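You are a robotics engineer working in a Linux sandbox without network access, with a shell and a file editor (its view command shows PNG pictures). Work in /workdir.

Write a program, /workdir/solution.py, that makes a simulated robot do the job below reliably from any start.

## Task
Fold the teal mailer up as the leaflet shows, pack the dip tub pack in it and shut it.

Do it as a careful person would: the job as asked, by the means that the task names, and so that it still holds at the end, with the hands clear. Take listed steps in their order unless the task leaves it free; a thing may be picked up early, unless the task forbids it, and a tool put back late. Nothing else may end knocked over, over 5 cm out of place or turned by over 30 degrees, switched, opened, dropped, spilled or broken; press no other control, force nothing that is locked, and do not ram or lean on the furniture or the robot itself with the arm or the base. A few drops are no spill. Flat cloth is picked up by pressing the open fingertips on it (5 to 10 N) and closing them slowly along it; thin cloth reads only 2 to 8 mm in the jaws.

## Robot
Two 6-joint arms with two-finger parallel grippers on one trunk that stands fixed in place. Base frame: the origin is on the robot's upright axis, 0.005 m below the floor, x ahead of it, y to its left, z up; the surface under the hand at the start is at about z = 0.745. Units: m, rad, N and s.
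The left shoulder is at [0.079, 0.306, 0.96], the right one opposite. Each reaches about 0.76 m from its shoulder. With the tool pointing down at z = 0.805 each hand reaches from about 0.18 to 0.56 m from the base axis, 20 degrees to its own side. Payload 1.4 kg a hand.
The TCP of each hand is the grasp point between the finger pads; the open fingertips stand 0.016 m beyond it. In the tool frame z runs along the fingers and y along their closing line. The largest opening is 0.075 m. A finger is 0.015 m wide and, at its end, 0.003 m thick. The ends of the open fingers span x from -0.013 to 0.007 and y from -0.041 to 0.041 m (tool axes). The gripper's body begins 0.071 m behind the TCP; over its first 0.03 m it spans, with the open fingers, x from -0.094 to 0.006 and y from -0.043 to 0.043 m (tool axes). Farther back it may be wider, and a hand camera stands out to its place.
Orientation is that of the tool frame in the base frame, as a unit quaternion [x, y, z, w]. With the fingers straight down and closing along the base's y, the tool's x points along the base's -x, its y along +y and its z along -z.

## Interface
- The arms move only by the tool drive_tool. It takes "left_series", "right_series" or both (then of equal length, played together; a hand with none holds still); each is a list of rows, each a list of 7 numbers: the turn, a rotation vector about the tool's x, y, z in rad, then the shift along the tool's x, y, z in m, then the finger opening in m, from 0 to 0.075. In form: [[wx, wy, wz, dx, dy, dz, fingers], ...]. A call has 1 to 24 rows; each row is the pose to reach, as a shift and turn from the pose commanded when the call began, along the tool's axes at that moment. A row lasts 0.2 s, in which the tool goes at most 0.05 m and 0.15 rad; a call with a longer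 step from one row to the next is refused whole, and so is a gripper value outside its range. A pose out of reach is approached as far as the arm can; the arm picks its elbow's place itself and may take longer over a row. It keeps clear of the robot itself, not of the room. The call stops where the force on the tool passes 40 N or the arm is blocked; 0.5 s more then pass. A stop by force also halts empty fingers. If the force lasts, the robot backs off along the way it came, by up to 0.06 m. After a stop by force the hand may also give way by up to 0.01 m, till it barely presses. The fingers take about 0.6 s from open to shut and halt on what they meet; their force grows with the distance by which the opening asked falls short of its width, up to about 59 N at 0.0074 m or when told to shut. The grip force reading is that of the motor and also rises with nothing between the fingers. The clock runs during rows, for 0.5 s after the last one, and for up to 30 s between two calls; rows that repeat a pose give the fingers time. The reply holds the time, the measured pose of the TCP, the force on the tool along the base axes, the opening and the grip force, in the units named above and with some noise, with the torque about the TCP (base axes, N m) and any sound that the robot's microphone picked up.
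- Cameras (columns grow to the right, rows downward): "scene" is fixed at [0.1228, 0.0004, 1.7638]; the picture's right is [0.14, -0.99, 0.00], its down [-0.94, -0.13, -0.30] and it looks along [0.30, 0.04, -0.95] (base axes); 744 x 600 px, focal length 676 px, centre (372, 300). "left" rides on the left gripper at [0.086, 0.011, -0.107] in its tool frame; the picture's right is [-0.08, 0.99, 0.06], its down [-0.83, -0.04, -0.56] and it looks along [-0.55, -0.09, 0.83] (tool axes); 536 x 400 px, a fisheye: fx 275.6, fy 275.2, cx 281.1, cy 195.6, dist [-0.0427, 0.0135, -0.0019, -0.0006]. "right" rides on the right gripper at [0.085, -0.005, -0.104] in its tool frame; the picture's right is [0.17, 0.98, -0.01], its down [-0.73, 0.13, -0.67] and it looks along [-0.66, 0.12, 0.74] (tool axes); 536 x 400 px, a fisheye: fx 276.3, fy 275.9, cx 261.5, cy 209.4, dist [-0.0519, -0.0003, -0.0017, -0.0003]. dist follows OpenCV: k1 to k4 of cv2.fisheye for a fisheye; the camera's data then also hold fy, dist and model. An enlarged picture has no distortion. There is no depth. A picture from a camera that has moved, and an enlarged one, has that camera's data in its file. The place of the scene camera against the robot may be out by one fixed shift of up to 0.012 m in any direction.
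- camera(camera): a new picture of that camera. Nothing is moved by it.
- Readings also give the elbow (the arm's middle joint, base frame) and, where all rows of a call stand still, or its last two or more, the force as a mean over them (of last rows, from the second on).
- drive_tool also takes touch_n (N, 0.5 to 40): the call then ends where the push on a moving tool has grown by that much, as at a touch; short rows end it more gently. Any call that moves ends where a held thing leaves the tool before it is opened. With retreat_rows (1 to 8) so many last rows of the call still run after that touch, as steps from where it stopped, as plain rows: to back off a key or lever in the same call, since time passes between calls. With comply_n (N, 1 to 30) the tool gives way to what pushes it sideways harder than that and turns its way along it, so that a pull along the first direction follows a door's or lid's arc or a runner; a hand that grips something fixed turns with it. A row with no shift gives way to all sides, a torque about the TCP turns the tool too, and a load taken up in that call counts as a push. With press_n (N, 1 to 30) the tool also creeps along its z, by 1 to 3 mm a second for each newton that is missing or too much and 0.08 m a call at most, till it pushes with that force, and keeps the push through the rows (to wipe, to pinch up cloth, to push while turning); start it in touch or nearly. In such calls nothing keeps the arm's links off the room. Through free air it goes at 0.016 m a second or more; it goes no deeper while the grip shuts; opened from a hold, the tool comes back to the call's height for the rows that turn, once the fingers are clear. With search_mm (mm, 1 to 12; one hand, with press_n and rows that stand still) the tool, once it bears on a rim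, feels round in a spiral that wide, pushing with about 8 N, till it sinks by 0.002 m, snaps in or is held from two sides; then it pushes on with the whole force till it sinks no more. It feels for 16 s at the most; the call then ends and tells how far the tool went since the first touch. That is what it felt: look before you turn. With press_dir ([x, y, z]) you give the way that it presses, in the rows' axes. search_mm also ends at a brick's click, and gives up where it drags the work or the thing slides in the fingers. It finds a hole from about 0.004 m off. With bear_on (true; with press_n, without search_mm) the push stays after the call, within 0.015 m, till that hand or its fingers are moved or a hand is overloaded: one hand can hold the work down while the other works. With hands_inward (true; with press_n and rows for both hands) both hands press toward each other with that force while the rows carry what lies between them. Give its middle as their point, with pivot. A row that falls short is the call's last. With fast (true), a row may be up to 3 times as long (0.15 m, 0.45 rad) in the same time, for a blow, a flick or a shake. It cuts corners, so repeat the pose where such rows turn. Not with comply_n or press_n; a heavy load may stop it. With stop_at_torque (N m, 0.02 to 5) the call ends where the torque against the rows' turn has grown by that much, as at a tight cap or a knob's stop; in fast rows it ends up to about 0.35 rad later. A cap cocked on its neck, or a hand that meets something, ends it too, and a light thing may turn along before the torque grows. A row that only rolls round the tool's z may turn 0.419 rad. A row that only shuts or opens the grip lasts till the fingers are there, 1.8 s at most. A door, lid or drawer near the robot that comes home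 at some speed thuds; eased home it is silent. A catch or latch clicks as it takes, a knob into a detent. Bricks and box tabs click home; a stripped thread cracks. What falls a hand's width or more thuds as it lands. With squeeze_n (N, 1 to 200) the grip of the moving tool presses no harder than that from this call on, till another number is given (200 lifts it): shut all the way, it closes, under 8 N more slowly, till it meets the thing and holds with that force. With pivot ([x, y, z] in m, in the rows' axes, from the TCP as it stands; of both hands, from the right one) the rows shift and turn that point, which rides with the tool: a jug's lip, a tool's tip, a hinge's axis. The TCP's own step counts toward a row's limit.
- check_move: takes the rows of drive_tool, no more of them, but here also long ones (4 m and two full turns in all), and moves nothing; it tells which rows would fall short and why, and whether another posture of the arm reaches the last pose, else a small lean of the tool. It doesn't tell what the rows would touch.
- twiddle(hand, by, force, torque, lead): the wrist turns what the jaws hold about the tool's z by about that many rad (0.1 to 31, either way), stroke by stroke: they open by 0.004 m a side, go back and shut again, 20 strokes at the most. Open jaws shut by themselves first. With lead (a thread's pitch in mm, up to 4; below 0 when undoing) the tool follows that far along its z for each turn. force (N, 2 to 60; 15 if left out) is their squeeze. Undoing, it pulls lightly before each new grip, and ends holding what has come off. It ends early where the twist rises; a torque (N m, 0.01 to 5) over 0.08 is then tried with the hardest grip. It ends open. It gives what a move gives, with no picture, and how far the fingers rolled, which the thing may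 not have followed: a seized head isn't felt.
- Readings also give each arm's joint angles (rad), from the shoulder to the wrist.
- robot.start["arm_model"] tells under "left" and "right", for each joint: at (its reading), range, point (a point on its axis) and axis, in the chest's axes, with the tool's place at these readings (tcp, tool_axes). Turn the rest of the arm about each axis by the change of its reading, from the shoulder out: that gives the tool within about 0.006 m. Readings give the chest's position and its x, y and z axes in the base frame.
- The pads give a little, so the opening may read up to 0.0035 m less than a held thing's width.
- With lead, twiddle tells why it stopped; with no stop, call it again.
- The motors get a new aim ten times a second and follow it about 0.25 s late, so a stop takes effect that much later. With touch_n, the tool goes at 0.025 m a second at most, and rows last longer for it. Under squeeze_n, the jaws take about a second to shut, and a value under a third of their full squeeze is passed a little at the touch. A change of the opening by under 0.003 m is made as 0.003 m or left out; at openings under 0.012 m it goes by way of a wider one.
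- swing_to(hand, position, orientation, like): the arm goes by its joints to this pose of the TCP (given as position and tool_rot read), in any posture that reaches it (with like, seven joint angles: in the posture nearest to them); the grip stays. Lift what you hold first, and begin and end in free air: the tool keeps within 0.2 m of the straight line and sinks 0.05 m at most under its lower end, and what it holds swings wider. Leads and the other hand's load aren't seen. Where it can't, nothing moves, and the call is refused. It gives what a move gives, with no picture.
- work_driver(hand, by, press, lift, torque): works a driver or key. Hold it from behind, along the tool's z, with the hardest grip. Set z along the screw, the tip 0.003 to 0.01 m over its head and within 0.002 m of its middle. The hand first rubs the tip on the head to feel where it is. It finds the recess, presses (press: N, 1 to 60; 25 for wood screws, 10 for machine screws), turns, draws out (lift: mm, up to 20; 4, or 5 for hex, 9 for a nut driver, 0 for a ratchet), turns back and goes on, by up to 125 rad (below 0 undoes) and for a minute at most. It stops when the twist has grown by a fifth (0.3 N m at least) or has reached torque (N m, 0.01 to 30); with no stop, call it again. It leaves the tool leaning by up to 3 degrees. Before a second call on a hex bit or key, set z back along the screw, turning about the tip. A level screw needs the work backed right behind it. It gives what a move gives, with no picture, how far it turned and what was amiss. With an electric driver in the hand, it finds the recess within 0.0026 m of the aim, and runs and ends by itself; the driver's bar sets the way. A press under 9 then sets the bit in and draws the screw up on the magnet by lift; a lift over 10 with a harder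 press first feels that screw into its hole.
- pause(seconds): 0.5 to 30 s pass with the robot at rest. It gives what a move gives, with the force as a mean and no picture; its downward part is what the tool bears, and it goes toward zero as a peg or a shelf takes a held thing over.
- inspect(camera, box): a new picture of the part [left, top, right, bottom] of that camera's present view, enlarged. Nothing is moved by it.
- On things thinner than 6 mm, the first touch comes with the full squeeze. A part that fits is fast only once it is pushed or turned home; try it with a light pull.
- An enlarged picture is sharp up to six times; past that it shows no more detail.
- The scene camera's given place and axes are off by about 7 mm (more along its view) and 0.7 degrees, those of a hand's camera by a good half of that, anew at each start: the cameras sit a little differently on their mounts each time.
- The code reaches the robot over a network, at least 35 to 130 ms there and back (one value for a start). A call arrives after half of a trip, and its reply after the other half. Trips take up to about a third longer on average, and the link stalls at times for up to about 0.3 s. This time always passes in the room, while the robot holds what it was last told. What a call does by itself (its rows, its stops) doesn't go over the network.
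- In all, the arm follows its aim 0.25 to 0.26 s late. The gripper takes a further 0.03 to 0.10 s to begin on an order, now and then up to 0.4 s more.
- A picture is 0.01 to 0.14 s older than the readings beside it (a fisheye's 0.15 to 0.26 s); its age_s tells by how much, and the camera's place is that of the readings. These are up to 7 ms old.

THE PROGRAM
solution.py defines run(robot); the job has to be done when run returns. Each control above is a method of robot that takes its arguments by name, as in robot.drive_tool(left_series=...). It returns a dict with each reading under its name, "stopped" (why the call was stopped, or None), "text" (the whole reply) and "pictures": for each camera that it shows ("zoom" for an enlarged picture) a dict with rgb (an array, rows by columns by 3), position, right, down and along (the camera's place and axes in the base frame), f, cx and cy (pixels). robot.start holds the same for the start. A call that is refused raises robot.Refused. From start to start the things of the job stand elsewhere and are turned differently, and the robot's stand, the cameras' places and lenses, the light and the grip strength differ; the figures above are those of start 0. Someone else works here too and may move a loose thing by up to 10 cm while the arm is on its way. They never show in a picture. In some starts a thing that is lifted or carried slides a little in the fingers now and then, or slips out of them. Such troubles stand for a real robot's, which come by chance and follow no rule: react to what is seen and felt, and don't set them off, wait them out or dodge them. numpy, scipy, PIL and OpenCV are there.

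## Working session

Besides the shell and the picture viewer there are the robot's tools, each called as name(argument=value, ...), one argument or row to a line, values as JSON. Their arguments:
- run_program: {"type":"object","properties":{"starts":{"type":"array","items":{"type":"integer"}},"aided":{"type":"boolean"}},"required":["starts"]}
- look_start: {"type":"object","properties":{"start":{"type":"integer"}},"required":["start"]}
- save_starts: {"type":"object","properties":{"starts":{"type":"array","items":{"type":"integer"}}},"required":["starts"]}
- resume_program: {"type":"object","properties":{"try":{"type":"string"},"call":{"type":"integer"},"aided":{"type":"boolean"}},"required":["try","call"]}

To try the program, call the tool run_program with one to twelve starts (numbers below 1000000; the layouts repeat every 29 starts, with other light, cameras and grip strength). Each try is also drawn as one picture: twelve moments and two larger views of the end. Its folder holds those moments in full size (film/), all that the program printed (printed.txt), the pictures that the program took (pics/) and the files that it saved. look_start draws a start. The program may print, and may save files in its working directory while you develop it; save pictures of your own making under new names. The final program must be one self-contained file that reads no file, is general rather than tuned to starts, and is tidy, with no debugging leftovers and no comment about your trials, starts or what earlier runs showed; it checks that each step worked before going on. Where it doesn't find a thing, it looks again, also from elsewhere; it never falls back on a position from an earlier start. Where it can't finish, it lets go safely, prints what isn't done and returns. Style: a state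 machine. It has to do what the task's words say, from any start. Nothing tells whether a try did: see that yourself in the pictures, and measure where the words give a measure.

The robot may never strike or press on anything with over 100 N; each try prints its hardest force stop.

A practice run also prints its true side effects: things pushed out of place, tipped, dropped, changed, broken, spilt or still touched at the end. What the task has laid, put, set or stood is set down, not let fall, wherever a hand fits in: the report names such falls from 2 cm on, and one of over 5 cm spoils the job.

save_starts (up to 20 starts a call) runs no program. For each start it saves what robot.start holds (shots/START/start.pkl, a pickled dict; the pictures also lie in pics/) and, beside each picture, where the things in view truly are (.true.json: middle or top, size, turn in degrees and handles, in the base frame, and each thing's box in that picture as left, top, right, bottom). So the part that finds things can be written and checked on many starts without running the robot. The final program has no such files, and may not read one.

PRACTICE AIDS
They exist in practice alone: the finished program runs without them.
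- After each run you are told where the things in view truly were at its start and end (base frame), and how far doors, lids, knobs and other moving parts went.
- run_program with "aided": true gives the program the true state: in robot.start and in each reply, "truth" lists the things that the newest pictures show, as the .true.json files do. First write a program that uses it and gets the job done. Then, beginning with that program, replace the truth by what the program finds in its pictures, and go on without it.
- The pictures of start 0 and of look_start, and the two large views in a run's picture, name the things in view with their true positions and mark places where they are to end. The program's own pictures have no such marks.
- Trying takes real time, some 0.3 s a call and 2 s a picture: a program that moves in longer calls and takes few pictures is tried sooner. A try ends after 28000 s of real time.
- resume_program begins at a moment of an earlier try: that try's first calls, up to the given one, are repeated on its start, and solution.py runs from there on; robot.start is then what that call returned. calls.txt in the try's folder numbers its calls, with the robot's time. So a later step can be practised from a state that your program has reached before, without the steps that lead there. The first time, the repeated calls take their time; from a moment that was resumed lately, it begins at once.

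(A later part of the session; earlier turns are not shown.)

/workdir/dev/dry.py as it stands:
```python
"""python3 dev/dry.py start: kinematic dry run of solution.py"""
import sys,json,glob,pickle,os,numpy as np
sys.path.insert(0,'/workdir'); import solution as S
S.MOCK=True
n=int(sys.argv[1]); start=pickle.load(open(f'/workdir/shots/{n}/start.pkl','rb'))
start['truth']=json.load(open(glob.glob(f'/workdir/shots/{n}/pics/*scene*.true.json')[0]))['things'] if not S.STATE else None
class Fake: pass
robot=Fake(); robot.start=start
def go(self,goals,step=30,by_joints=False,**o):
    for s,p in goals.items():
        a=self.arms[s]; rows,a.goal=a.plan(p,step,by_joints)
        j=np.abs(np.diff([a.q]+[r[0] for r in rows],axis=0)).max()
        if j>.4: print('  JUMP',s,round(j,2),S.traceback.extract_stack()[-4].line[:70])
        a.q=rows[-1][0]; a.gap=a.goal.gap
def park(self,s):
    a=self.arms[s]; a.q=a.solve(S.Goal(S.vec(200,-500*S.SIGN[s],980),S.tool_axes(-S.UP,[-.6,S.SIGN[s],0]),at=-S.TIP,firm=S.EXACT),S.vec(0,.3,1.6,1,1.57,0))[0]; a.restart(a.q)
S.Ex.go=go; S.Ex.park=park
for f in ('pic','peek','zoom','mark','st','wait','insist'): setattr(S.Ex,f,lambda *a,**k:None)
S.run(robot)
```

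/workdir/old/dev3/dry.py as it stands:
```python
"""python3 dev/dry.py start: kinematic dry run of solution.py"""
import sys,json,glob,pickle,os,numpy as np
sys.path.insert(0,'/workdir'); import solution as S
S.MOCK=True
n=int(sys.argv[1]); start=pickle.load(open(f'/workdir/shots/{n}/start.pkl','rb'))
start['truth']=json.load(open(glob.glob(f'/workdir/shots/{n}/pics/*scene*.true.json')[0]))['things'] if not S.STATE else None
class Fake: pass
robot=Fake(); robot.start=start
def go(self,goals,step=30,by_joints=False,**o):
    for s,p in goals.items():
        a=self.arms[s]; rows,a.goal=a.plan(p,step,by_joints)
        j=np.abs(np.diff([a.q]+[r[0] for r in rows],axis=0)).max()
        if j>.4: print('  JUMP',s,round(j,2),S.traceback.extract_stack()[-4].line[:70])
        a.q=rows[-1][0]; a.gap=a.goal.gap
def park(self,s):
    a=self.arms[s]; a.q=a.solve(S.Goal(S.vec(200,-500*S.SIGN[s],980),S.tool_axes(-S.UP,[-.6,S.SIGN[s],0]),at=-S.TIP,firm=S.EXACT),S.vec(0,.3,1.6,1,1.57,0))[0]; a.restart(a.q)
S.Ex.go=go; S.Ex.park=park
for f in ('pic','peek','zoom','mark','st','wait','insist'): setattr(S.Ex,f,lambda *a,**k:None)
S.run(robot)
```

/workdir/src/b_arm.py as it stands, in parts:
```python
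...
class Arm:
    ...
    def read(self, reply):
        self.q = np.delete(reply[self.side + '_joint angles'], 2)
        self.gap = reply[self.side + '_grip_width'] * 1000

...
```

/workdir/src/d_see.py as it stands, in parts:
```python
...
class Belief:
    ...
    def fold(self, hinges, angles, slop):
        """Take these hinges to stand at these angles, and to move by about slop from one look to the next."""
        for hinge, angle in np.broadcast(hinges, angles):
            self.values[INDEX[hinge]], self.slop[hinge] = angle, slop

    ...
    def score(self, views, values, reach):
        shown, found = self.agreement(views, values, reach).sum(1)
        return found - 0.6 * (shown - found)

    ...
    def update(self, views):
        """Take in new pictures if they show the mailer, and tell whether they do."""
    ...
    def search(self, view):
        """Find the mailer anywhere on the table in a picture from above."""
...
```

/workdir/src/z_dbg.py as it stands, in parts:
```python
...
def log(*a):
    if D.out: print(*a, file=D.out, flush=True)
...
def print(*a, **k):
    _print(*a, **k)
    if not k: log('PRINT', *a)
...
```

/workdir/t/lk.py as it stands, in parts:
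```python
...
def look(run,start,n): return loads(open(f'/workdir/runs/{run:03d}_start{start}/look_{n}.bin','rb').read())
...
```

```bash
cd /workdir; for s in 4 6 11; do echo "== $s"; sed -n '/STATE shut_lid/,$p' runs/087_start$s/log.txt | cut -c1-260 | head -34; done
```

```text
== 4
STATE shut_lid call 631 t=789 real=1492
  let_go:923 r[60 -58 90] e[-1 0 1] F[0 0 0] g37.1 m[379 -8 734 -92 0] 
  stand_by:931 r[261 -25 129] e[1 -1 -1] F[0 0 0] g37.1 
  turn_for:906 l[258 -36 129] e[-1 1 -1] F[0 0 0] g41.0 
  turn_for:906 r[262 -22 129] e[1 1 -1] F[0 0 0] 
  back_up:1503 r[149 80 27] e[-1 0 -1] F[1 0 1] 
  LOOK46 back_up:1504 ok 322/406 [437 -5 -92] d[0 6 0] dyaw-0 F:89/90 B:90/90  1s
  back_up:1505 r[28 74 27] e[-2 -2 -1] F[1 0 0] 
  back_up:1506 r[22 67 27] e[0 0 -1] F[0 0 0] 
  LOOK47 back_up:1508 ok 319/392 [437 -4 -92] d[0 5 0] dyaw1 F:89/90 B:90/90  1s
  shut_lid:1532 l[-15 34 215] e[-2 0 0] F[1 0 2] g41.0 
  both:1526 l[-11 28 184] e[1 -5 1] F[0 0 -1] g41.1 r[22 67 28] e[0 0 1] F[1 -1 0] lid=1 flap=71 
  both:1526 l[-11 15 168] e[1 -6 0] F[0 1 -4] g41.1 r[22 68 29] e[-1 0 1] F[0 0 0] lid=6 flap=92 
  both:1526 l[-11 3 153] e[2 -6 0] F[0 1 -4] g37.2 r[22 66 28] e[0 -1 0] F[0 -1 0] lid=12 flap=106 
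  both:1526 l[-11 -2 145] e[1 9 8] F[-1 0 -5] g31.3 r[23 65 29] e[0 -2 1] F[-1 0 0] lid=16 flap=116 
  both:1526 l[-11 -25 125] e[1 4 9] F[-2 2 -7] g32.1 r[23 66 28] e[0 -1 0] F[0 -1 0] lid=33 
  both:1526 l[-10 -43 95] e[2 -1 3] F[-2 4 -5] g32.1 r[23 66 27] e[0 -1 -1] F[0 -2 0] lid=53 flap=113 
  both:1526 l[-10 -47 80] e[2 -1 1] F[-1 4 -4] g32.1 r[22 67 29] e[0 0 2] F[0 -1 0] lid=61 
  both:1526 l[-10 -50 63] e[2 -1 -1] F[0 2 -1] g32.3 r[22 68 28] e[0 0 0] F[0 -2 0] m[381 -10 734 -93 0] lid=71 flap=111 
  both:1526 l[-16 -23 90] e[-4 3 4] F[0 0 -2] g31.8 r[21 70 28] e[-1 3 0] F[1 -1 0] m[383 -14 734 -92 0] flap=102 
  shut_lid:1538 l[-17 -18 86] e[-5 10 6] F[0 -1 -1] g31.8 
  shut_lid:1539 l[-19 -19 83] e[-7 12 26] F[-2 1 -14] g21.1 m[384 -16 751 -92 17] lid=88 flap=114 
  shut_lid:1541 l[-19 2 135] e[-7 12 22] F[-1 0 -5] g7.3 m[383 -16 743 -92 9] B=89 lid=51 flap=144 
  stand_by:931 l[251 -15 141] e[-8 25 11] F[1 -2 -4] g4.4 m[345 254 765 -92 32] lid=59 flap=161 
  let_go:923 r[84 82 77] e[2 1 -1] F[-1 0 0] 
  stand_by:931 r[263 -20 129] e[2 0 -1] F[-2 -1 -1] 
  LOOK48 support:757 BAD 3/426 [437 -4 -92] d[35 -256 -31] dyaw1 F:89/89 B:90/89 lid:91/59 flap:88/162  5s
  LOOK49 support:757 BAD 2/419 [437 -4 -92] d[35 -256 -31] dyaw1 F:89/89 B:90/89 lid:78/59 flap:95/162  2s
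  LOOK50 support:757 BAD 3/396 [437 -4 -92] d[35 -256 -31] dyaw1 F:89/89 B:90/89 lid:65/59 flap:100/162  1s
  LOOK51 support:757 BAD 3/389 [437 -4 -92] d[35 -256 -31] dyaw1 F:89/89 B:90/89 lid:54/59 flap:50/162  7s
  LOOK52 support:757 BAD 4/409 [437 -4 -92] d[35 -256 -31] dyaw1 F:89/89 B:90/89 lid:35/59 flap:65/162  3s
  LOOK53 support:757 BAD 3/445 [437 -4 -92] d[35 -256 -31] dyaw1 F:89/89 B:90/89 lid:10/59 flap:65/162  3s
  LOOK54 shut_lid:1544 BAD 3/389 [437 -4 -92] d[35 -256 -31] dyaw1 F:89/89 B:90/89 lid:54/59 flap:50/162  7s
PRINT shut_lid: the mailer does not look as expected
== 6
STATE shut_lid call 747 t=896 real=1749
  let_go:923 r[63 -53 87] e[-2 3 0] F[0 0 -1] g37.1 
  stand_by:931 r[253 -27 129] e[0 1 -1] F[0 0 0] g37.1 
  turn_for:906 r[252 -27 130] e[0 1 0] F[0 0 1] g40.3 
  turn_for:906 l[252 -31 129] e[0 1 -1] F[0 0 0] 
  back_up:1503 l[142 76 25] e[-1 -2 -3] F[0 1 1] 
  LOOK50 back_up:1504 ok 448/512 [441 24 -90] d[0 -2 -2] dyaw-0 F:90/91 B:90/89  1s
  back_up:1505 l[28 73 25] e[-2 -1 -3] F[0 1 1] 
  back_up:1506 l[22 66 26] e[0 1 -2] F[0 0 0] 
  LOOK51 back_up:1508 ok 404/477 [441 24 -91] d[1 -2 -2] dyaw-1 F:90/91 B:90/89  0s
  shut_lid:1532 r[-14 37 207] e[-2 -1 -2] F[1 0 1] g40.3 
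  both:1526 r[-11 28 178] e[1 -3 2] F[0 0 -2] g40.3 l[23 65 25] e[1 0 -3] F[0 0 0] lid=1 flap=70 
  both:1526 r[-13 14 163] e[-1 -5 2] F[0 0 -3] g40.3 l[23 64 25] e[1 0 -3] F[0 0 0] lid=6 flap=88 
  both:1526 r[-13 3 148] e[-1 -5 2] F[0 1 -6] g37.4 l[23 63 26] e[0 -1 -3] F[0 -1 0] lid=13 flap=106 
  both:1526 r[-13 0 139] e[-1 11 8] F[-1 0 -5] g31.9 l[23 63 26] e[0 -2 -2] F[0 -1 0] flap=120 
  both:1526 r[-13 -10 127] e[-1 18 15] F[-1 0 -5] g31.9 l[23 58 27] e[0 -6 -1] F[-1 0 0] m[379 27 744 -90 0] lid=18 flap=130 Lt=84 Li=95 
  both:1526 r[-14 -17 113] e[-2 24 25] F[-1 0 -5] g32.2 l[24 59 26] e[2 -6 -3] F[-1 -1 0] lid=27 flap=138 Lt=95 Li=84 
  both:1526 r[-15 -11 110] e[-3 33 35] F[-1 -3 -5] g32.5 l[22 62 30] e[-1 -2 1] F[-1 -1 0] flap=147 
  both:1526 r[-23 -12 109] e[-11 34 48] F[-2 0 -8] g32.5 l[24 57 26] e[1 -8 -3] F[0 -1 0] m[372 33 744 -88 0] flap=157 
  both:1526 r[-24 8 125] e[-12 31 43] F[-2 -2 -8] g32.2 l[23 66 27] e[1 2 -1] F[0 -1 0] flap=149 
  shut_lid:1538 r[-26 4 99] e[-14 29 22] F[0 -3 -4] g31.9 m[355 33 744 -89 0] lid=24 Lw=52 
  shut_lid:1539 r[-25 -1 90] e[-13 28 34] F[-2 0 -16] g8.7 m[331 35 751 -92 7] lid=15 flap=172 
  shut_lid:1541 r[-11 -9 105] e[1 -1 -4] F[0 0 2] g8.1 m[314 15 766 -91 8] lid=5 
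  stand_by:931 r[253 -27 128] e[0 0 -2] F[0 0 2] g8.1 m[293 -248 789 -92 8] 
  let_go:923 l[85 78 77] e[2 2 1] F[-1 -1 -1] 
  stand_by:931 l[254 -32 129] e[2 1 -1] F[-2 -1 -1] 
  LOOK52 support:757 BAD 0/449 [441 24 -91] d[93 273 -48] dyaw0 F:90/91 B:90/90 lid:91/5 flap:88/172 Lt:80/95 Li:100/84  4s
  LOOK53 support:757 BAD 0/409 [441 24 -91] d[93 273 -48] dyaw0 F:90/91 B:90/90 lid:78/5 flap:95/172 Lt:80/95 Li:100/84  3s
  LOOK54 support:757 BAD 0/394 [441 24 -91] d[93 273 -48] dyaw0 F:90/91 B:90/90 lid:65/5 flap:100/172 Lt:80/95 Li:100/84  3s
  LOOK55 support:757 BAD 0/429 [441 24 -91] d[93 273 -48] dyaw0 F:90/91 B:90/90 lid:54/5 flap:50/172 Lt:80/95 Li:100/84  3s
  LOOK56 support:757 BAD 0/456 [441 24 -91] d[93 273 -48] dyaw0 F:90/91 B:90/90 lid:35/5 flap:65/172 Lt:80/95 Li:100/84  3s
  LOOK57 support:757 BAD 0/477 [441 24 -91] d[93 273 -48] dyaw0 F:90/91 B:90/90 lid:10/5 flap:65/172 Lt:80/95 Li:100/84  3s
  LOOK58 shut_lid:1544 BAD 0/394 [441 24 -91] d[93 273 -48] dyaw0 F:90/91 B:90/90 lid:65/5 flap:100/172 Lt:80/95 Li:100/84  3s
PRINT shut_lid: the mailer does not look as expected
== 11
STATE shut_lid call 651 t=834 real=1554
  let_go:923 r[60 -53 89] e[-2 2 0] F[0 0 0] g37.0 flap=56 
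  stand_by:931 r[262 -24 128] e[1 -1 -2] F[0 0 0] g37.0 
  turn_for:906 l[261 -36 130] e[1 1 0] F[0 0 -1] g40.7 
  turn_for:906 r[262 -23 128] e[1 0 -2] F[0 0 0] 
  back_up:1503 r[150 76 27] e[0 -1 -2] F[0 1 0] 
  LOOK48 back_up:1504 ok 327/386 [439 -5 -92] d[-7 -1 3] dyaw-1 F:89/90 B:89/90  1s
  back_up:1505 r[26 75 31] e[-4 2 3] F[1 1 0] 
  back_up:1506 r[22 65 28] e[0 1 -1] F[0 0 0] 
  LOOK49 back_up:1508 ok 319/373 [439 -5 -92] d[-7 -1 2] dyaw-1 F:89/90 B:89/90  0s
  shut_lid:1532 l[-11 32 219] e[0 1 1] F[0 -1 1] g40.7 
  both:1526 l[-8 26 188] e[4 -4 2] F[-1 0 -2] g40.7 r[23 65 27] e[0 1 -1] F[0 0 0] flap=70 
  both:1526 l[-7 10 171] e[4 -8 0] F[-1 1 -5] g40.7 r[23 64 27] e[0 1 -1] F[0 0 0] lid=7 flap=88 
  both:1526 l[-8 0 156] e[4 -7 1] F[-1 1 -6] g37.7 r[22 64 27] e[-1 0 -1] F[0 -1 0] B=91 lid=13 flap=103 
  both:1526 l[-9 -2 150] e[3 8 10] F[-2 0 -7] g32.6 r[22 63 26] e[0 -1 -1] F[1 -1 0] lid=15 flap=110 
  both:1526 l[-7 -24 131] e[4 4 10] F[-3 3 -7] g32.6 r[23 63 29] e[0 -1 1] F[0 -1 0] lid=32 
  both:1526 l[-7 -41 99] e[5 -1 2] F[-2 3 -4] g32.6 r[22 64 27] e[-1 1 -1] F[1 -3 0] lid=55 
  both:1526 l[-7 -45 85] e[5 -2 -1] F[-1 3 -2] g32.6 r[22 64 30] e[-1 1 2] F[0 -1 0] m[393 -6 732 -91 0] lid=63 flap=108 
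  both:1526 l[-6 -48 68] e[6 -3 -3] F[-1 2 0] g32.6 r[22 64 24] e[0 1 -3] F[1 -3 0] lid=72 
  both:1526 l[-14 -19 96] e[-2 4 3] F[0 -1 -1] g32.2 r[21 68 32] e[-1 5 4] F[0 0 0] m[396 -11 732 -91 0] lid=70 flap=104 
  shut_lid:1538 l[-16 -15 93] e[-4 10 5] F[0 -1 -1] g32.2 m[394 -11 732 -91 0] 
  shut_lid:1539 l[-11 -39 62] e[1 -12 -4] F[0 1 -6] m[397 -11 732 -91 0] lid=92 flap=88 
  shut_lid:1541 l[-11 -7 117] e[1 0 -2] F[0 0 -1] 
  stand_by:931 l[261 -36 130] e[2 1 0] F[-1 0 -2] 
  let_go:923 r[84 79 79] e[2 0 -3] F[0 0 0] m[394 -11 732 -92 0] 
  stand_by:931 r[262 -20 128] e[0 3 -2] F[-1 -1 -1] 
  LOOK50 support:757 ok 397/433 [441 -13 -92] d[-7 0 2] dyaw-0 F:89/89 B:90/91  0s
  LOOK51 support:757 ok 339/375 [441 -13 -92] d[-7 0 2] dyaw-0 F:89/89 B:90/91 lid:88/92 flap:95/88  0s
  LOOK52 support:757 ok 309/381 [441 -13 -92] d[-7 0 2] dyaw-0 F:89/89 B:90/91 lid:59/92 flap:110/88  2s
  LOOK53 support:757 ok 349/405 [441 -13 -92] d[-7 0 2] dyaw-0 F:89/89 B:90/91 lid:120/92 flap:52/88 Lw:106/97 Rw:106/98  4s
  LOOK54 support:757 ok 352/393 [441 -13 -92] d[-7 0 2] dyaw-0 F:89/89 B:90/91 lid:111/92 flap:65/88 Rw:102/98  2s
  LOOK55 support:757 ok 350/390 [441 -13 -92] d[-7 0 2] dyaw-0 F:89/89 B:90/91 lid:110/92 flap:67/88  2s
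  LOOK56 shut_lid:1544 ok 397/433 [441 -13 -92] d[-7 0 2] dyaw-0 F:89/89 B:90/91  0s
PRINT The mailer is folded, packed and shut.
```

```bash
cd /workdir && for s in 6 4; do echo "== $s"; sed -n '/STATE fold_wing_right/,/STATE shut_lid/p' runs/087_start$s/log.txt | grep -E "STATE|LOOK|w=|FAIL|PRINT" | cut -c1-150; done; ls runs/087_start6 runs/087_start6/film | head -50 | tr '\n' ' '
```

```text
== 6
STATE fold_wing_right call 575 t=718 real=1316
  LOOK42 hold_front:963 ok 382/422 [433 -3 -91] d[1 -2 -2] dyaw1 F:89/90 B:89/89  0s
  LOOK43 fold_wing:1483 ok 346/400 [436 -3 -91] d[0 -2 -2] dyaw1 F:89/90 B:89/89  0s
  fold_wing:1485 r[110 55 89] e[1 -3 -2] F[-1 -1 -1] g49.6 B=91 lid=2 Rw=6 
  follow:355 r[108 47 90] e[-2 -2 -2] F[0 -3 0] g49.6 F=91 Rw=11 
  follow:355 r[108 45 91] e[2 5 -2] F[-2 -3 0] g49.3 Rw=14 
  follow:355 r[108 40 90] e[2 0 -3] F[-2 -3 1] g49.3 m[379 0 745 -92 2] lid=5 Rw=19 
  follow:355 r[103 38 94] e[3 7 0] F[-4 -3 0] g49.3 Rw=23 
  follow:355 r[102 35 94] e[2 4 0] F[-4 -3 0] g49.3 lid=8 Rw=26 
  follow:355 r[96 36 97] e[5 9 2] F[-6 -3 0] g49.3 Rw=32 
  follow:355 r[94 32 94] e[4 5 -1] F[-7 -3 0] g49.3 lid=12 Rw=36 
  follow:355 r[84 34 95] e[4 8 -1] F[-7 -3 0] g49.3 m[379 4 745 -91 1] lid=10 Rw=68 
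  follow:355 r[69 13 103] e[-11 -13 7] F[-1 0 0] g49.6 lid=-0 Rw=106 
  follow:355 r[72 21 100] e[-8 -5 4] F[0 0 0] g49.6 Rw=53 
  fold_wing:1487 r[54 25 97] e[-3 -3 2] F[0 0 0] g49.6 Rw=49 
  fold_wing:1488 r[57 45 95] e[0 0 0] F[-1 0 0] g11.9 Rw=16 
  fold_wing:1490 r[93 28 94] e[1 1 -1] F[0 0 0] g32.8 Rw=32 
  LOOK44 fold_wing:1494 ok 289/370 [436 1 -91] d[0 -2 -2] dyaw-1 F:89/91 B:90/91  1s
STATE fold_wing_right call 642 t=792 real=1481
  LOOK45 fold_wing:1483 ok 314/369 [436 1 -90] d[0 -2 -2] dyaw-0 F:90/91 B:90/91  0s
  follow:355 r[106 36 89] e[-3 -14 -3] F[0 0 1] g50.5 Rw=46 
  follow:355 r[98 36 96] e[-2 5 2] F[-1 0 0] g50.5 Rw=60 
  follow:355 r[92 32 96] e[2 5 1] F[-2 0 0] g50.5 Rw=74 
  follow:355 r[82 30 96] e[2 4 0] F[-3 0 0] g50.5 Rw=96 
  fold_wing:1487 r[55 23 96] e[-2 -5 1] F[-1 1 0] g50.5 lid=-2 Rw=127 
  fold_wing:1488 r[56 45 94] e[-1 0 -1] F[0 0 0] g11.3 lid=0 Rw=165 
  fold_wing:1490 r[92 30 94] e[0 3 -1] F[0 0 0] g32.8 Rw=98 
  LOOK46 fold_wing:1494 ok 285/363 [436 1 -91] d[0 -2 -2] dyaw0 F:90/91 B:90/90  0s
STATE fold_wing_left call 684 t=832 real=1587
  LOOK47 hold_front:963 ok 364/420 [435 1 -91] d[1 -2 -2] dyaw0 F:90/90 B:90/90  1s
  LOOK48 fold_wing:1483 ok 323/389 [437 0 -91] d[0 -1 -2] dyaw-0 F:89/91 B:90/90  0s
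  fold_wing:1485 l[108 55 89] e[0 -3 -2] F[0 -2 0] g49.0 lid=3 Lw=7 
  follow:355 l[108 49 90] e[-2 -1 -2] F[0 -3 1] g49.0 Lw=11 
  follow:355 l[107 44 91] e[1 5 -3] F[-1 -3 1] g49.0 lid=6 Lw=15 
  follow:355 l[106 40 91] e[0 1 -2] F[-1 -3 1] g49.0 Lw=19 
  follow:355 l[103 39 94] e[4 8 0] F[-3 -4 1] g49.0 lid=8 Lw=24 
  follow:355 l[103 36 94] e[4 4 0] F[-4 -4 1] g49.0 Lw=28 
  follow:355 l[100 30 93] e[1 -1 -1] F[-3 -4 2] g49.0 Lw=44 
  follow:355 l[85 19 98] e[-5 -8 3] F[-2 -1 2] g49.3 lid=2 Lw=90 
  follow:355 l[81 29 97] e[1 3 1] F[-3 1 -1] g49.3 Lw=99 
  fold_wing:1487 l[53 22 98] e[-4 -6 2] F[0 1 0] g49.3 lid=-2 Lw=125 
  fold_wing:1488 l[51 40 95] e[-5 -5 0] F[1 1 0] g42.9 m[385 2 744 -93 0] Lw=106 
  fold_wing:1490 l[78 23 98] e[-13 -4 2] F[7 -1 3] g43.8 m[385 25 746 -92 2] Lw=104 
  fold_wing:1491 l[143 28 96] e[1 2 0] F[-1 0 0] g49.6 m[385 27 744 -90 0] F=90 Lw=49 
  LOOK49 fold_wing:1494 ok 304/390 [440 24 -90] d[0 -3 -2] dyaw-0 F:89/90 B:90/89 Lw:102/50  0s
STATE shut_lid call 747 t=896 real=1749
== 4
STATE fold_wing_right call 505 t=650 real=1172
  LOOK40 hold_front:963 ok 348/387 [438 -4 -92] d[0 5 0] dyaw0 F:89/90 B:89/89  0s
  LOOK41 fold_wing:1483 ok 330/375 [438 -5 -92] d[0 5 0] dyaw0 F:89/90 B:89/89  0s
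  fold_wing:1485 r[117 58 91] e[0 -3 -2] F[0 -2 0] g49.3 lid=4 Rw=7 
  follow:355 r[116 50 92] e[-1 -2 -1] F[-1 -3 0] g49.1 B=91 Rw=10 
  follow:355 r[115 46 93] e[1 4 -2] F[-2 -3 0] g49.1 m[378 -8 735 -93 1] Rw=13 
  follow:355 r[112 44 94] e[5 10 -1] F[-3 -4 0] g49.1 lid=6 Rw=17 
  follow:355 r[110 41 95] e[3 7 0] F[-4 -4 1] g49.1 Rw=19 
  follow:355 r[110 36 94] e[3 3 -1] F[-4 -4 1] g49.0 Rw=26 
  follow:355 r[91 15 99] e[-7 -14 2] F[-1 -2 2] g49.5 lid=1 Rw=94 
  follow:355 r[94 24 100] e[-4 -5 4] F[-2 0 0] g49.5 Rw=91 
  follow:355 r[88 29 95] e[1 1 -1] F[-2 1 0] g49.5 Rw=102 
  fold_wing:1487 r[63 24 97] e[-2 -7 0] F[0 1 0] g49.5 B=90 lid=-2 Rw=129 
  fold_wing:1488 r[63 46 97] e[-1 -2 0] F[0 0 0] g11.9 lid=-0 Rw=164 
  fold_wing:1490 r[100 30 97] e[0 1 0] F[0 0 0] g34.3 Rw=98 
  LOOK42 fold_wing:1494 ok 256/341 [436 -6 -93] d[0 4 0] dyaw0 F:89/90 B:89/90  3s
STATE fold_wing_left call 568 t=719 real=1332
  LOOK43 hold_front:963 ok 283/359 [437 -5 -92] d[0 5 0] dyaw1 F:89/90 B:89/90  3s
  LOOK44 fold_wing:1483 ok 284/346 [438 -5 -93] d[0 6 0] dyaw0 F:89/90 B:89/90  3s
  fold_wing:1485 l[115 58 90] e[-1 -3 -3] F[0 -2 0] g49.0 lid=4 Lw=7 
  follow:355 l[114 50 91] e[-2 -1 -3] F[0 -4 1] g49.0 B=91 Lw=11 
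  follow:355 l[112 40 95] e[5 7 -1] F[-4 -4 1] g49.0 lid=7 Lw=19 
  follow:355 l[111 37 94] e[5 4 -2] F[-4 -4 1] g48.8 Lw=24 
  follow:355 l[108 33 94] e[2 -1 -1] F[-4 -4 1] g49.0 Lw=37 
  follow:355 l[90 16 98] e[-7 -13 2] F[-2 0 2] g49.1 lid=1 Lw=94 
  follow:355 l[93 25 100] e[-4 -4 3] F[-1 -1 0] g49.1 Lw=91 
  follow:355 l[87 28 98] e[0 0 0] F[-2 1 0] g49.1 Lw=103 
  fold_wing:1487 l[62 24 96] e[-2 -6 -1] F[-1 1 0] g49.3 lid=-2 Lw=130 
  fold_wing:1488 l[63 46 96] e[-1 -1 -2] F[-1 0 0] g12.6 Lw=163 
  fold_wing:1490 l[99 30 97] e[0 0 -1] F[0 1 0] g33.0 Lw=97 
  LOOK45 fold_wing:1494 ok 235/317 [436 -3 -91] d[0 6 0] dyaw1 F:89/90 B:89/90  1s
STATE shut_lid call 631 t=789 real=1492
runs/087_start6: calls.txt film film.png log.txt look_1.bin look_10.bin look_11.bin look_12.bin look_13.bin look_14.bin look_15.bin look_16.bin look_17.bin look_18.bin look_19.bin look_2.bin look_20.bin look_21.bin look_22.bin look_23.bin look_24.bin look_25.bin look_26.bin look_27.bin look_28.bin look_29.bin look_3.bin look_30.bin look_31.bin look_32.bin look_33.bin look_34.bin look_35.bin look_36.bin look_37.bin look_38.bin look_39.bin look_4.bin look_40.bin look_41.bin look_42.bin look_43.bin look_44.bin look_45.bin look_46.bin look_47.bin look_48.bin look_49.bin look_5.bin 
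```

```bash
cd /workdir && cat t/lk.py t/load.py; cat t/dry.py
```

```text
exec(open('/workdir/t/load.py').read())
HALT=[];FAILS=0;STATE=None
import io,zlib
def loads(b, robot=None):
    class U(pickle.Unpickler):
        def persistent_load(self, n): return robot if n == 'robot' else globals()[n]
    return U(io.BytesIO(zlib.decompress(b))).load()
def _set(s, d):
    s.__dict__.update(d); s.rgb = cv2.imdecode(s.rgb, 1); s.teal, s.red = colours(s.rgb / s.white)
View.__setstate__=_set
def look(run,start,n): return loads(open(f'/workdir/runs/{run:03d}_start{start}/look_{n}.bin','rb').read())
if __name__=='__main__' and len(sys.argv)>3 and sys.argv[0].endswith('lk.py'):
    run,start=map(int,sys.argv[1:3]); ims=[]
    for n in sys.argv[3:]:
        b,views,truth,c=look(run,start,int(n)); ok=b.update(views)
        print(n,c,ok,fmt(b['size'],1),fmt(b.values[10:SHAPE]),fmt(b['left joints']*1000),fmt(b['right joints']*1000))
        ims+=[overlay(v,b.values) for v in views]+[np.zeros((9,9,3),np.uint8)]*(3-len(views))
    sheet(ims,3)
import glob,pickle,json,time,sys
for f in sorted(glob.glob('/workdir/src/[a-y]_*.py')): exec(compile(open(f).read(),f,'exec'))
np.set_printoptions(precision=1, suppress=True, linewidth=200)
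def fmt(v, n=0):
    return ('[' + ' '.join(f'{x:.{n}f}' for x in v) + ']').replace('-0 ', '0 ').replace('-0]', '0]')
def overlay(view,values,scale=1):
    im=cv2.resize(view.rgb,None,fx=scale,fy=scale); im=np.uint8(255*(im/255)**.7)
    n,p,a=view.edges(values,Mailer(values)); c=view.camera(values); m=view.misses(c,p,a,2)
    for uv,x in zip(view.pixels(c.local(p)),m):
        cv2.circle(im,tuple(np.int32(((uv+.5)*scale-.5)*8).tolist()),10,(255,255,0) if np.isfinite(x) else (255,0,255),-1,cv2.LINE_AA,3)
    return im
def sheet(ims,cols,path='/workdir/view/a.jpg',h=400,w=536):
    T=[]
    for im in ims:
        s=min(h/im.shape[0],w/im.shape[1]); r=cv2.resize(im,(int(im.shape[1]*s),int(im.shape[0]*s)),interpolation=cv2.INTER_AREA); t=np.zeros((h,w,3),np.uint8); t[:r.shape[0],:r.shape[1]]=r; T.append(t)
    while len(T)%cols: T.append(T[0]*0)
    cv2.imwrite(path,np.vstack([np.hstack(T[i:i+cols]) for i in range(0,len(T),cols)])[...,::-1])
"""kinematic dry run: dry.py start..."""
exec(open('/workdir/t/load.py').read())
import traceback
class Fake: Refused=KeyError
def caller(): return next(f'{f.name}:{f.lineno}' for f in traceback.extract_stack()[-2::-1] if f.name not in ('go','move','<lambda>','plan','<dictcomp>','say','turn_for','stand_by','free','let_go'))
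def say(kind,side,value,text=''):
    k=(caller(),kind,side[0])
    if value>SAID.get(k,(-1e9,))[0]: SAID[k]=(value,text)
def go(self,goals,step=30,by_joints=False,**o):
    paths={}
    for s,p in goals.items():
        a=self.arms[s]; qs=[a.q]
        for g in p:
            try: rows,a.goal=a.plan([g],step,by_joints)
            except Trouble as e:
                g2=Goal(*[old if new is None else new for old,new in zip(a.goal,g._replace(firm=LOOSE) if g.axes is not None and g.firm is None else g)]); q,u=a.solve(g2,None if by_joints else a.q)
                say('UNMET',s,u,fmt(q,1)); a.goal=g2._replace(axes=a.pose(q)[1]); rows=[(q-a.offset,g2.gap,g2.force)]
            a.row=rows[-1]; a.q=rows[-1][0]; qs+=[r[0] for r in rows]
            if g.axes is not None:
                d=np.degrees(log_rot(g.axes.T@a.goal.axes))
                if np.linalg.norm(d)>DEV and not by_joints: say('dev',s,np.linalg.norm(d),fmt(d))
        j=np.abs(np.diff(qs,axis=0)).max()
        if j>.45: say('jump',s,j*100)
        a.gap=a.goal.gap+2*(a.goal.gap==0 and (J.holds[s] not in (None,'ears','floor') or caller().startswith('pinch:'))); paths[s]=qs
    for i in range(0,max(map(len,paths.values()))+1,2):
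        v=View.__new__(View); v.name='scene'; v.arms=self.arms; v.postures={s:(paths[s][min(i,len(paths[s])-1)] if s in paths else a.q,a.gap) for s,a in self.arms.items()}
        L,R=np.split(View.balls(v,J.belief.values),2); d=(np.linalg.norm(L[:,None,:3]-R[:,:3],axis=2)-L[:,3:]-R[:,3]).min()
        if d<5: say('ARMS','both',-d)
        for s,B in (('left',L),('right',R)):
            d=min([-cv2.pointPolygonTest(lf,tuple(b[:2]),True)-b[3]+max(0,b[2]-780)*.3 for b in B])
            if d<15 and s in paths: say('LEAFLET',s,-d)
        if HIT:
            M=Mailer(J.belief.values); P=[(k,c.mean(0)+t*(p-c.mean(0))) for k,c in enumerate(M.corners) for p in M.points[EDGE_PANEL==k][::3] for t in (.2,.6)]
            pts=np.vstack([M.points,[p for _,p in P]]); pan=np.r_[EDGE_PANEL,[k for k,_ in P]]
            for s,B in (('left',L),('right',R)):
                if s not in paths: continue
                for name,b in (('fin',B[[3,4,8,9]]-(0,0,0,6)),('body',B[10:])):
                    D=(np.linalg.norm(b[:,None,:3]-pts,axis=2)-b[:,3:]).min(0)
                    if D.min()<HIT: say(name+' '+PANELS[pan[D.argmin()]],s,-D.min())
Hands.go=go; Hands.wait=lambda s,t:None
def park(self,s):
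    a=self.arms[s]; a.q=a.solve(Goal(vec(200,-500*SIGN[s],980),tool_axes(-UP,[-.6,SIGN[s],0]),at=-TIP,firm=EXACT),vec(0,.3,1.6,1,1.57,0))[0]; a.restart(a.q)
Hands.park=park; Bench.require=lambda *a:None
for f in ('look','find','calibrate'): setattr(Eyes,f,lambda *a:None)
Eyes.pack=lambda s,v: W.pack.copy()
old=PackSteps.set_pack_down
def spd(self,goal):
    old(self,goal); y=goal.axes[:,1]; W.pack=vec(*goal.point[:2],np.degrees(np.arctan2(y[1],y[0]))+90)
PackSteps.set_pack_down=spd
DEV=float(sys.argv[1]); import os; HIT=float(os.environ.get('HIT',0)); NOISE=int(os.environ.get('NOISE',0))
for n in map(int,sys.argv[2:]):
    s=pickle.load(open(f'shots/{n}/start.pkl','rb')); T={t['name']:t for f in sorted(glob.glob(f'shots/{n}/pics/*.true.json')) for t in json.load(open(f))['things']}
    r=Fake(); r.start=s; r.camera=lambda camera:s; J=Job(r); e=J.eyes; W=Fake(); SAID={}
    e.overview=e.view('scene'); e.belief.search(e.overview); e.take_in([e.overview]); lf=e.leaflet(); e.leaflet=lambda:lf; e.view=lambda *a:None
    m=T['teal mailer']; J.belief.values[4:6]+=np.array(m['centre'][:2])*1000-J.where()[:2]-(5,0); J.belief.values[3]=m['centre'][2]*1000-4
    for a in J.hands.arms.values(): a.table=J.belief.values[3]
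    if NOISE:
        rng=np.random.default_rng(n+100*NOISE)
        for a in J.hands.arms.values():
            for k in (' joints',' base'): J.belief.values[INDEX[a.side+k]]+=rng.normal(0,1,6)*SPREADS[a.side+k]
            a.recalibrate(J.belief[a.side+' joints'],J.belief[a.side+' base'],a.table)
        def jiggle(*a): J.belief.values[4:7]+=rng.normal(0,1,3)*((8,8,4) if J.belief['lift'][1]>20 else (2,2,.7))
        Eyes.look=jiggle
    t=T['dip tub pack']; W.pack=vec(t['centre'][0]*1000-5,t['centre'][1]*1000,t['yaw']); head=f"{n} {fmt(J.where())} pack{fmt(W.pack)}"
    while (st:=J.next_state()) and J.tries[st]<2:
        J.tries[st]+=1; getattr(J,st[0])(*st[1:])
        if st[0]=='shut_lid': J.belief.fold(('lid','flap'),(91,88) if J.tries[st]>1 else (54,50),4)
        if st[0]=='align': J.belief.put(J.place(J.blank_x,70,-92),1,1)
        if st[0]=='park_pack': head+='>'+fmt(W.pack)
    print(head,f'x{J.blank_x:.0f}/{J.box_x:.0f}',st or '')
    for k,(v,text) in SAID.items(): print('   ',*k,f'{v:.0f}',text)
```

```bash
cd /workdir; python3 t/lk.py 87 6 49 46
```

```text
49 fold_wing:1494 True [92.4 55.5 53.2] [89 90 -2 56 90 90 90 80 100 102 90 90 89 80 100 99] [-7 1 4 -35 -30 -27] [1 -1 9 -76 26 -31]
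46 fold_wing:1494 True [92.5 55.6 53.3] [90 90 1 56 90 90 90 80 100 0 90 90 90 80 100 99] [-6 0 2 -33 -29 -26] [2 0 8 -76 26 -30]
```

View /workdir/view/a.jpg

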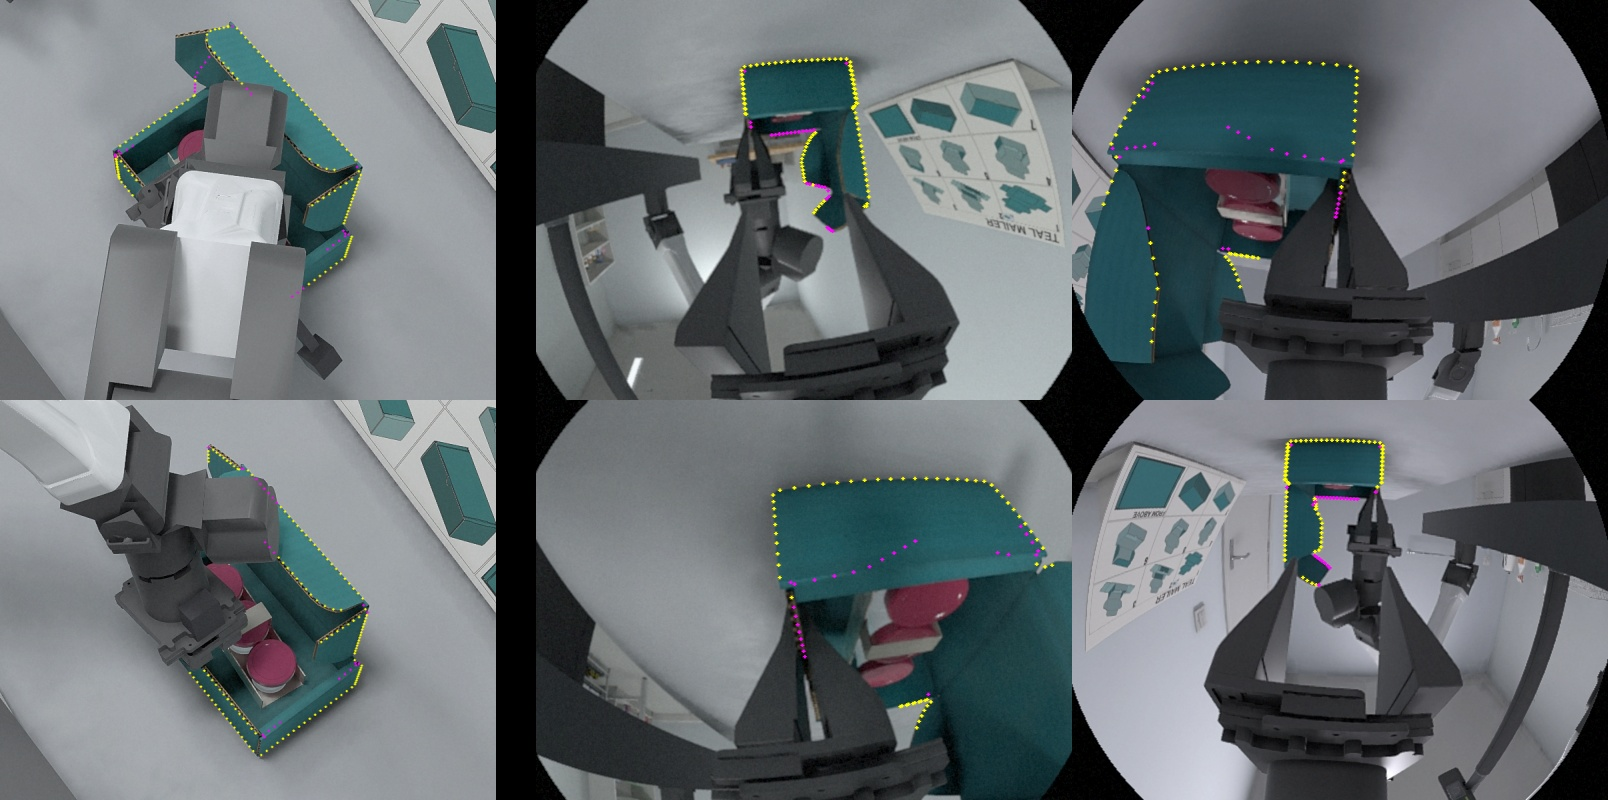

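```bash
cd /workdir && cat > t/w1.py <<'E'
exec(open('/workdir/t/lk.py').read())
for run,st,n,side in ((87,6,49,'left'),(87,6,46,'right'),(87,6,44,'right'),(87,4,42,'right'),(87,4,45,'left')):
    b,views,truth,c=look(run,st,n); out=[]
    for ang in (97,80,65,50,30):
        g=deepcopy(b); g.fold(side+' wing',ang,4); g.update(views); out.append(f"{ang}>{g[side+' wing']:.0f}:{g.score(views,g.values,2):.0f}")
    print(st,n,truth[side+' lid wing']['now'],*out)
E
python3 t/w1.py; echo; sed -n '/STATE roll_side_left/,$p' runs/087_start3/log.txt | grep -v -E "turn_for|stand_by" | cut -c1-150 | head -48
```

```text
6 49 49.8 97>100:250 80>50:290 65>51:290 50>50:290 30>49:286
6 46 98.1 97>99:238 80>85:223 65>64:207 50>52:199 30>41:194
6 44 32.2 97>33:240 80>33:240 65>33:240 50>34:242 30>33:242
4 42 97.8 97>97:205 80>77:204 65>76:198 50>97:205 30>97:205
4 45 97.0 97>99:186 80>83:186 65>81:187 50>109:184 30>109:184

STATE roll_side_left call 347 t=489 real=786
  LOOK31 comb_ears:1258 ok 522/553 [488 1 -91] d[0 -4 -2] dyaw-0 F:89/89 B:61/62  0s
  comb_ears:1260 l[95 34 97] e[-3 -1 -1] F[1 0 1] 
  comb_ears:1261 l[93 2 59] e[1 1 -2] F[0 -1 -4] B=92 lid=-2 Lw=-5 
  LOOK32 comb_ears:1265 ok 330/359 [488 0 -91] d[0 -4 -2] dyaw-0 F:89/89 B:90/92  0s
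  let_go:923 r[56 -60 87] e[-2 -1 -1] F[1 0 1] g37.1 
  LOOK33 hold_ears:1281 ok 452/493 [488 0 -91] d[0 -5 -2] dyaw-0 F:85/89 B:91/92  1s
  hold_ears:1282 r[98 -3 108] e[1 -3 -2] F[0 -1 2] g43.2 
  hold_ears:1283 r[98 -1 36] e[1 -1 1] F[0 1 -1] g43.2 Ro=12 
  pinch:910 r[97 -2 34] e[0 -2 -1] F[0 0 -1] g2.2 Rfe=90 Rbe=90 Ro=17 
  bear_down:950 r[97 -2 34] e[0 0 0] F[0 0 -5] g2.2 
  let_go:923 l[152 -21 106] e[1 1 -1] F[0 -1 0] Lw=-0 
  LOOK34 roll_side:1297 ok 481/519 [488 0 -92] d[0 -4 -1] dyaw-1 F:87/89 B:91/92 Rfe:97/90  1s
  roll_side:1311 l[255 -19 17] e[2 1 -1] F[-1 0 -1] 
  roll_side:1312 l[104 -4 92] e[1 -3 -2] F[-2 2 -2] g30.2 Lo=87 Lt=5 Li=4 Lw=-4 
  roll_side:1314 l[80 -2 83] e[7 -2 1] F[-5 5 -10] g40.0 m[432 4 737 -92 0] Lo=90 Lt=42 Li=18 
  roll_side:1318 l[70 14 62] e[-3 15 16] F[1 0 -3] g29.5 Lt=65 Li=53 Lw=-2 
  roll_side:1319 l[99 13 36] e[-3 13 12] F[0 -1 -3] g27.0 Li=90 
  roll_side:1323 l[100 6 31] e[-1 6 6] F[0 1 -4] g32.0 Lfe=91 Lbe=91 Lo=88 Lt=59 Li=94 
  follow:355 l[102 -3 16] e[0 -3 -5] F[1 -2 0] g30.2 Li=99 
  follow:355 l[102 -3 17] e[0 -3 -5] F[1 -2 1] g30.2 
  follow:355 l[102 -2 17] e[1 -2 -4] F[1 -2 2] g30.2 
  roll_side:1325 l[96 -3 18] e[-6 -3 -3] F[1 -1 2] g8.3 Lo=90 Li=120 
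  press_tabs:1340 l[97 -3 19] e[-5 -3 -3] F[1 -1 2] g9.0 
  press_tabs:1343 l[94 -9 11] e[-2 -6 -7] F[1 0 -14] g9.4 
  press_tabs:1343 l[96 -14 5] e[2 -5 -6] F[0 -3 -14] g9.0 
  roll_side:1323 l[102 -2 25] e[0 -1 0] F[0 0 1] g32.0 m[429 4 737 -89 0] Lo=88 Lt=51 Li=105 Rfe=92 Rbe=92 
  follow:355 l[102 -3 17] e[1 -3 -4] F[0 1 -4] g28.4 Li=110 
  follow:355 l[105 -2 17] e[3 -2 -4] F[0 -1 -1] g28.4 
  follow:355 l[103 -3 17] e[1 -3 -4] F[0 -1 1] g28.4 
  roll_side:1325 l[96 -1 18] e[-5 -1 -3] F[1 -1 2] g8.6 Lo=90 Lt=58 Li=122 
  press_tabs:1340 l[96 -1 18] e[-5 -1 -3] F[1 -1 2] g8.6 
  press_tabs:1343 l[95 -7 14] e[-2 -6 -5] F[1 -1 -14] g8.6 
  press_tabs:1343 l[97 -11 8] e[2 -5 -6] F[0 -3 -16] g8.6 Lt=60 Li=120 
  roll_side:1323 l[102 -2 24] e[1 -2 -1] F[0 0 1] g32.0 Lo=88 Lt=50 Li=106 
  follow:355 l[104 -4 16] e[2 -4 -5] F[0 0 -2] g31.3 Li=111 
  follow:355 l[103 -3 17] e[2 -3 -5] F[0 0 -1] g31.3 
  follow:355 l[101 -3 18] e[-1 -3 -3] F[0 1 -2] g31.3 Li=109 
  roll_side:1325 l[97 -1 19] e[-4 -1 -3] F[1 -1 1] g8.3 Lo=90 Lt=57 Li=122 
  press_tabs:1340 l[97 -1 19] e[-4 -1 -3] F[1 0 1] g8.6 
  press_tabs:1343 l[95 -6 14] e[-2 -5 -4] F[0 1 -15] g8.6 Lt=60 Li=120 
  press_tabs:1343 l[97 -10 9] e[2 -4 -5] F[0 -2 -18] g8.6 
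  press_tabs:1343 l[99 -11 3] e[1 -2 -5] F[0 -2 -22] g9.0 
PRINT roll_side: the tabs of the left wall do not click
FAILED roll_side_left
STATE take_stock call 447 t=586 real=1023
  let_go:923 l[93 -41 65] e[-3 9 4] F[0 -1 0] g43.9 m[427 4 737 -89 0] Lo=76 Lt=38 Li=81 
  let_go:923 r[93 -37 95] e[-2 -1 0] F[0 0 0] g37.1 m[427 1 737 -89 0] F=62 B=77 
```

```bash
cd /workdir && cat > t/rolls.py <<'E'
import glob,re,sys
for f in sorted(glob.glob('runs/*/log.txt')):
    if int(f[5:8])<int(sys.argv[1]): continue
    T={}; out=None; n=0
    for l in open(f):
        T.update({k:int(v) for k,v in re.findall(r'(\w+)=(-?\d+)',l)})
        m=re.search(r'F:(\d+)/(\d+) B:(\d+)/(\d+)',l)
        if l.startswith('STATE'):
            if out: print(out)
            out=f'{f[5:8]}/{f[14:-8]} {l.split()[1][10]} ' if 'roll_side' in l else None; S=l.split()[1][10:11].upper(); n=0
        elif out:
            if m and ('comb' in l or 'roll_side' in l) and int(m[4])>78: out+=f'F{m[1]}/{m[2]} B{m[3]}/{m[4]} '
            if l.startswith('  roll_side') and n<5:
                n+=1
                if n>2: out+=f"| {T.get(S+'t')},{T.get(S+'i')} "+re.search(r'F(\[.*?\])',l)[1]*(n<5)
            if 'press_tabs' in l: out+='p'
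            if 'HEARD' in l: out+='C'*l.count('click')
            if 'FAILED' in l: out+=' FAIL'
    if out: print(out)
E
python3 t/rolls.py 82
```

```text
082/11 l F90/90 B83/84 F90/90 B81/82 F90/90 B80/80 F90/90 B79/80 | 25,10 [-2 3 -5]| 69,10 [0 1 -8]| 64,29  FAIL
082/24 l F89/90 B89/90 F87/89 B89/90 | 62,11 [-3 3 -5]| 99,29 [1 1 -4]| 99,54 CC
082/24 r F88/89 B89/90 | 58,11 [-4 3 -5]| 100,26 [0 2 -4]| 100,56 CC
083/1 l F89/89 B87/87 F88/89 B87/87 | 62,11 [-3 1 -4]| 99,33 [2 -1 0]| 99,58 CC
083/1 r F88/89 B87/87 | 60,12 [-4 3 -6]| 99,33 [1 0 -3]| 88,70 CC
083/11 l F89/90 B87/88 F89/89 B87/87 | 58,11 [-4 3 -6]| 99,28 [1 1 -4]| 99,56  FAIL
083/11 l  FAIL
083/24 l F89/89 B89/89 F89/90 B89/90 | 60,11 [-4 4 -7]| 100,28 [1 0 -3]| 100,54 CC
083/24 r F89/90 B89/90 | 57,11 [-4 3 -6]| 99,26 [1 1 -4]| 99,53  FAIL
083/24 r F83/90 B89/90 | 70,82 [1 0 -1]| 76,85 [0 -1 0]| 70,110 CC
085/11 l F89/90 B88/90 F89/90 B89/90 | 60,11 [-3 3 -5]| 99,29 [0 2 -5]| 99,54 ppCCp
085/11 r F89/90 B89/90 | 60,12 [-3 2 -5]| 100,28 [1 0 -2]| 100,55 ppppppppp FAIL
085/11 r F89/89 B89/90 | 77,102 [1 0 0]| 77,102 [0 0 0]| 77,102 ppppppppp FAIL
085/21 l F89/89 B87/88 F89/90 B88/89 | 58,11 [-4 3 -5]| 99,38 [0 1 -4]| 99,56 ppCCp
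085/21 r F89/90 B89/89 | 55,11 [-3 1 -4]| 100,23 [1 0 -3]| 100,55 pCCp
085/24 l F89/89 B89/90 F88/89 B89/90 | 58,11 [-4 3 -5]| 99,27 [0 2 -5]| 99,56 pCCp
085/24 r F89/89 B89/90 | 59,11 [-3 2 -4]| 100,26 [1 1 -3]| 100,54 pCCp
085/3 l F89/90 B88/89 F88/90 B88/89 | 58,11 [-3 3 -5]| 99,27 [2 -1 -2]| 99,54 pCCp
085/3 r F89/90 B89/89 | 58,11 [-2 1 -2]| 98,36 [0 1 -4]| 98,57 pCCp
087/11 l F90/90 B89/90 F89/90 B90/90 | 58,11 [-4 3 -6]| 99,38 [0 1 -3]| 99,56 pCCp
087/11 r F89/90 B90/90 | 59,11 [-3 2 -4]| 100,31 [1 0 -2]| 100,56 pCCp
087/21 l F89/89 B87/88 F89/90 B87/88 | 58,11 [-4 3 -5]| 99,29 [0 2 -5]| 99,57 ppCCp
087/21 r F89/90 B89/88 | 57,11 [-3 2 -4]| 100,24 [1 1 -4]| 100,52 pCCp
087/3 l F89/89 B90/92 F87/89 B91/92 | 42,18 [-5 5 -10]| 65,53 [1 0 -3]| 65,90 pppppppppp FAIL
087/3 l F90/90 B86/88 F87/89 B87/88 | 47,102 [1 -1 0]| 51,109 [0 -1 1]| 51,105 ppppppppppp FAIL
087/3 l F90/89 B87/89 F87/89 B88/89 | 48,99 [1 -1 0]| 53,108 [0 -1 1]| 53,103 ppppppppppp FAIL
087/4 l F89/90 B89/90 F89/90 B89/90 | 60,11 [-3 2 -5]| 99,29 [0 2 -5]| 99,54 pCCp
087/4 r F89/90 B89/90 | 58,12 [-3 2 -5]| 100,26 [1 1 -4]| 100,54 pCCp
087/6 l F89/89 B89/89 F89/90 B89/90 | 61,11 [-3 2 -4]| 99,33 [1 0 -3]| 99,56 ppppCCp
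087/6 r F90/91 B90/90 | 53,12 [-3 2 -5]| 99,26 [1 1 -5]| 99,56 ppppCCp
```

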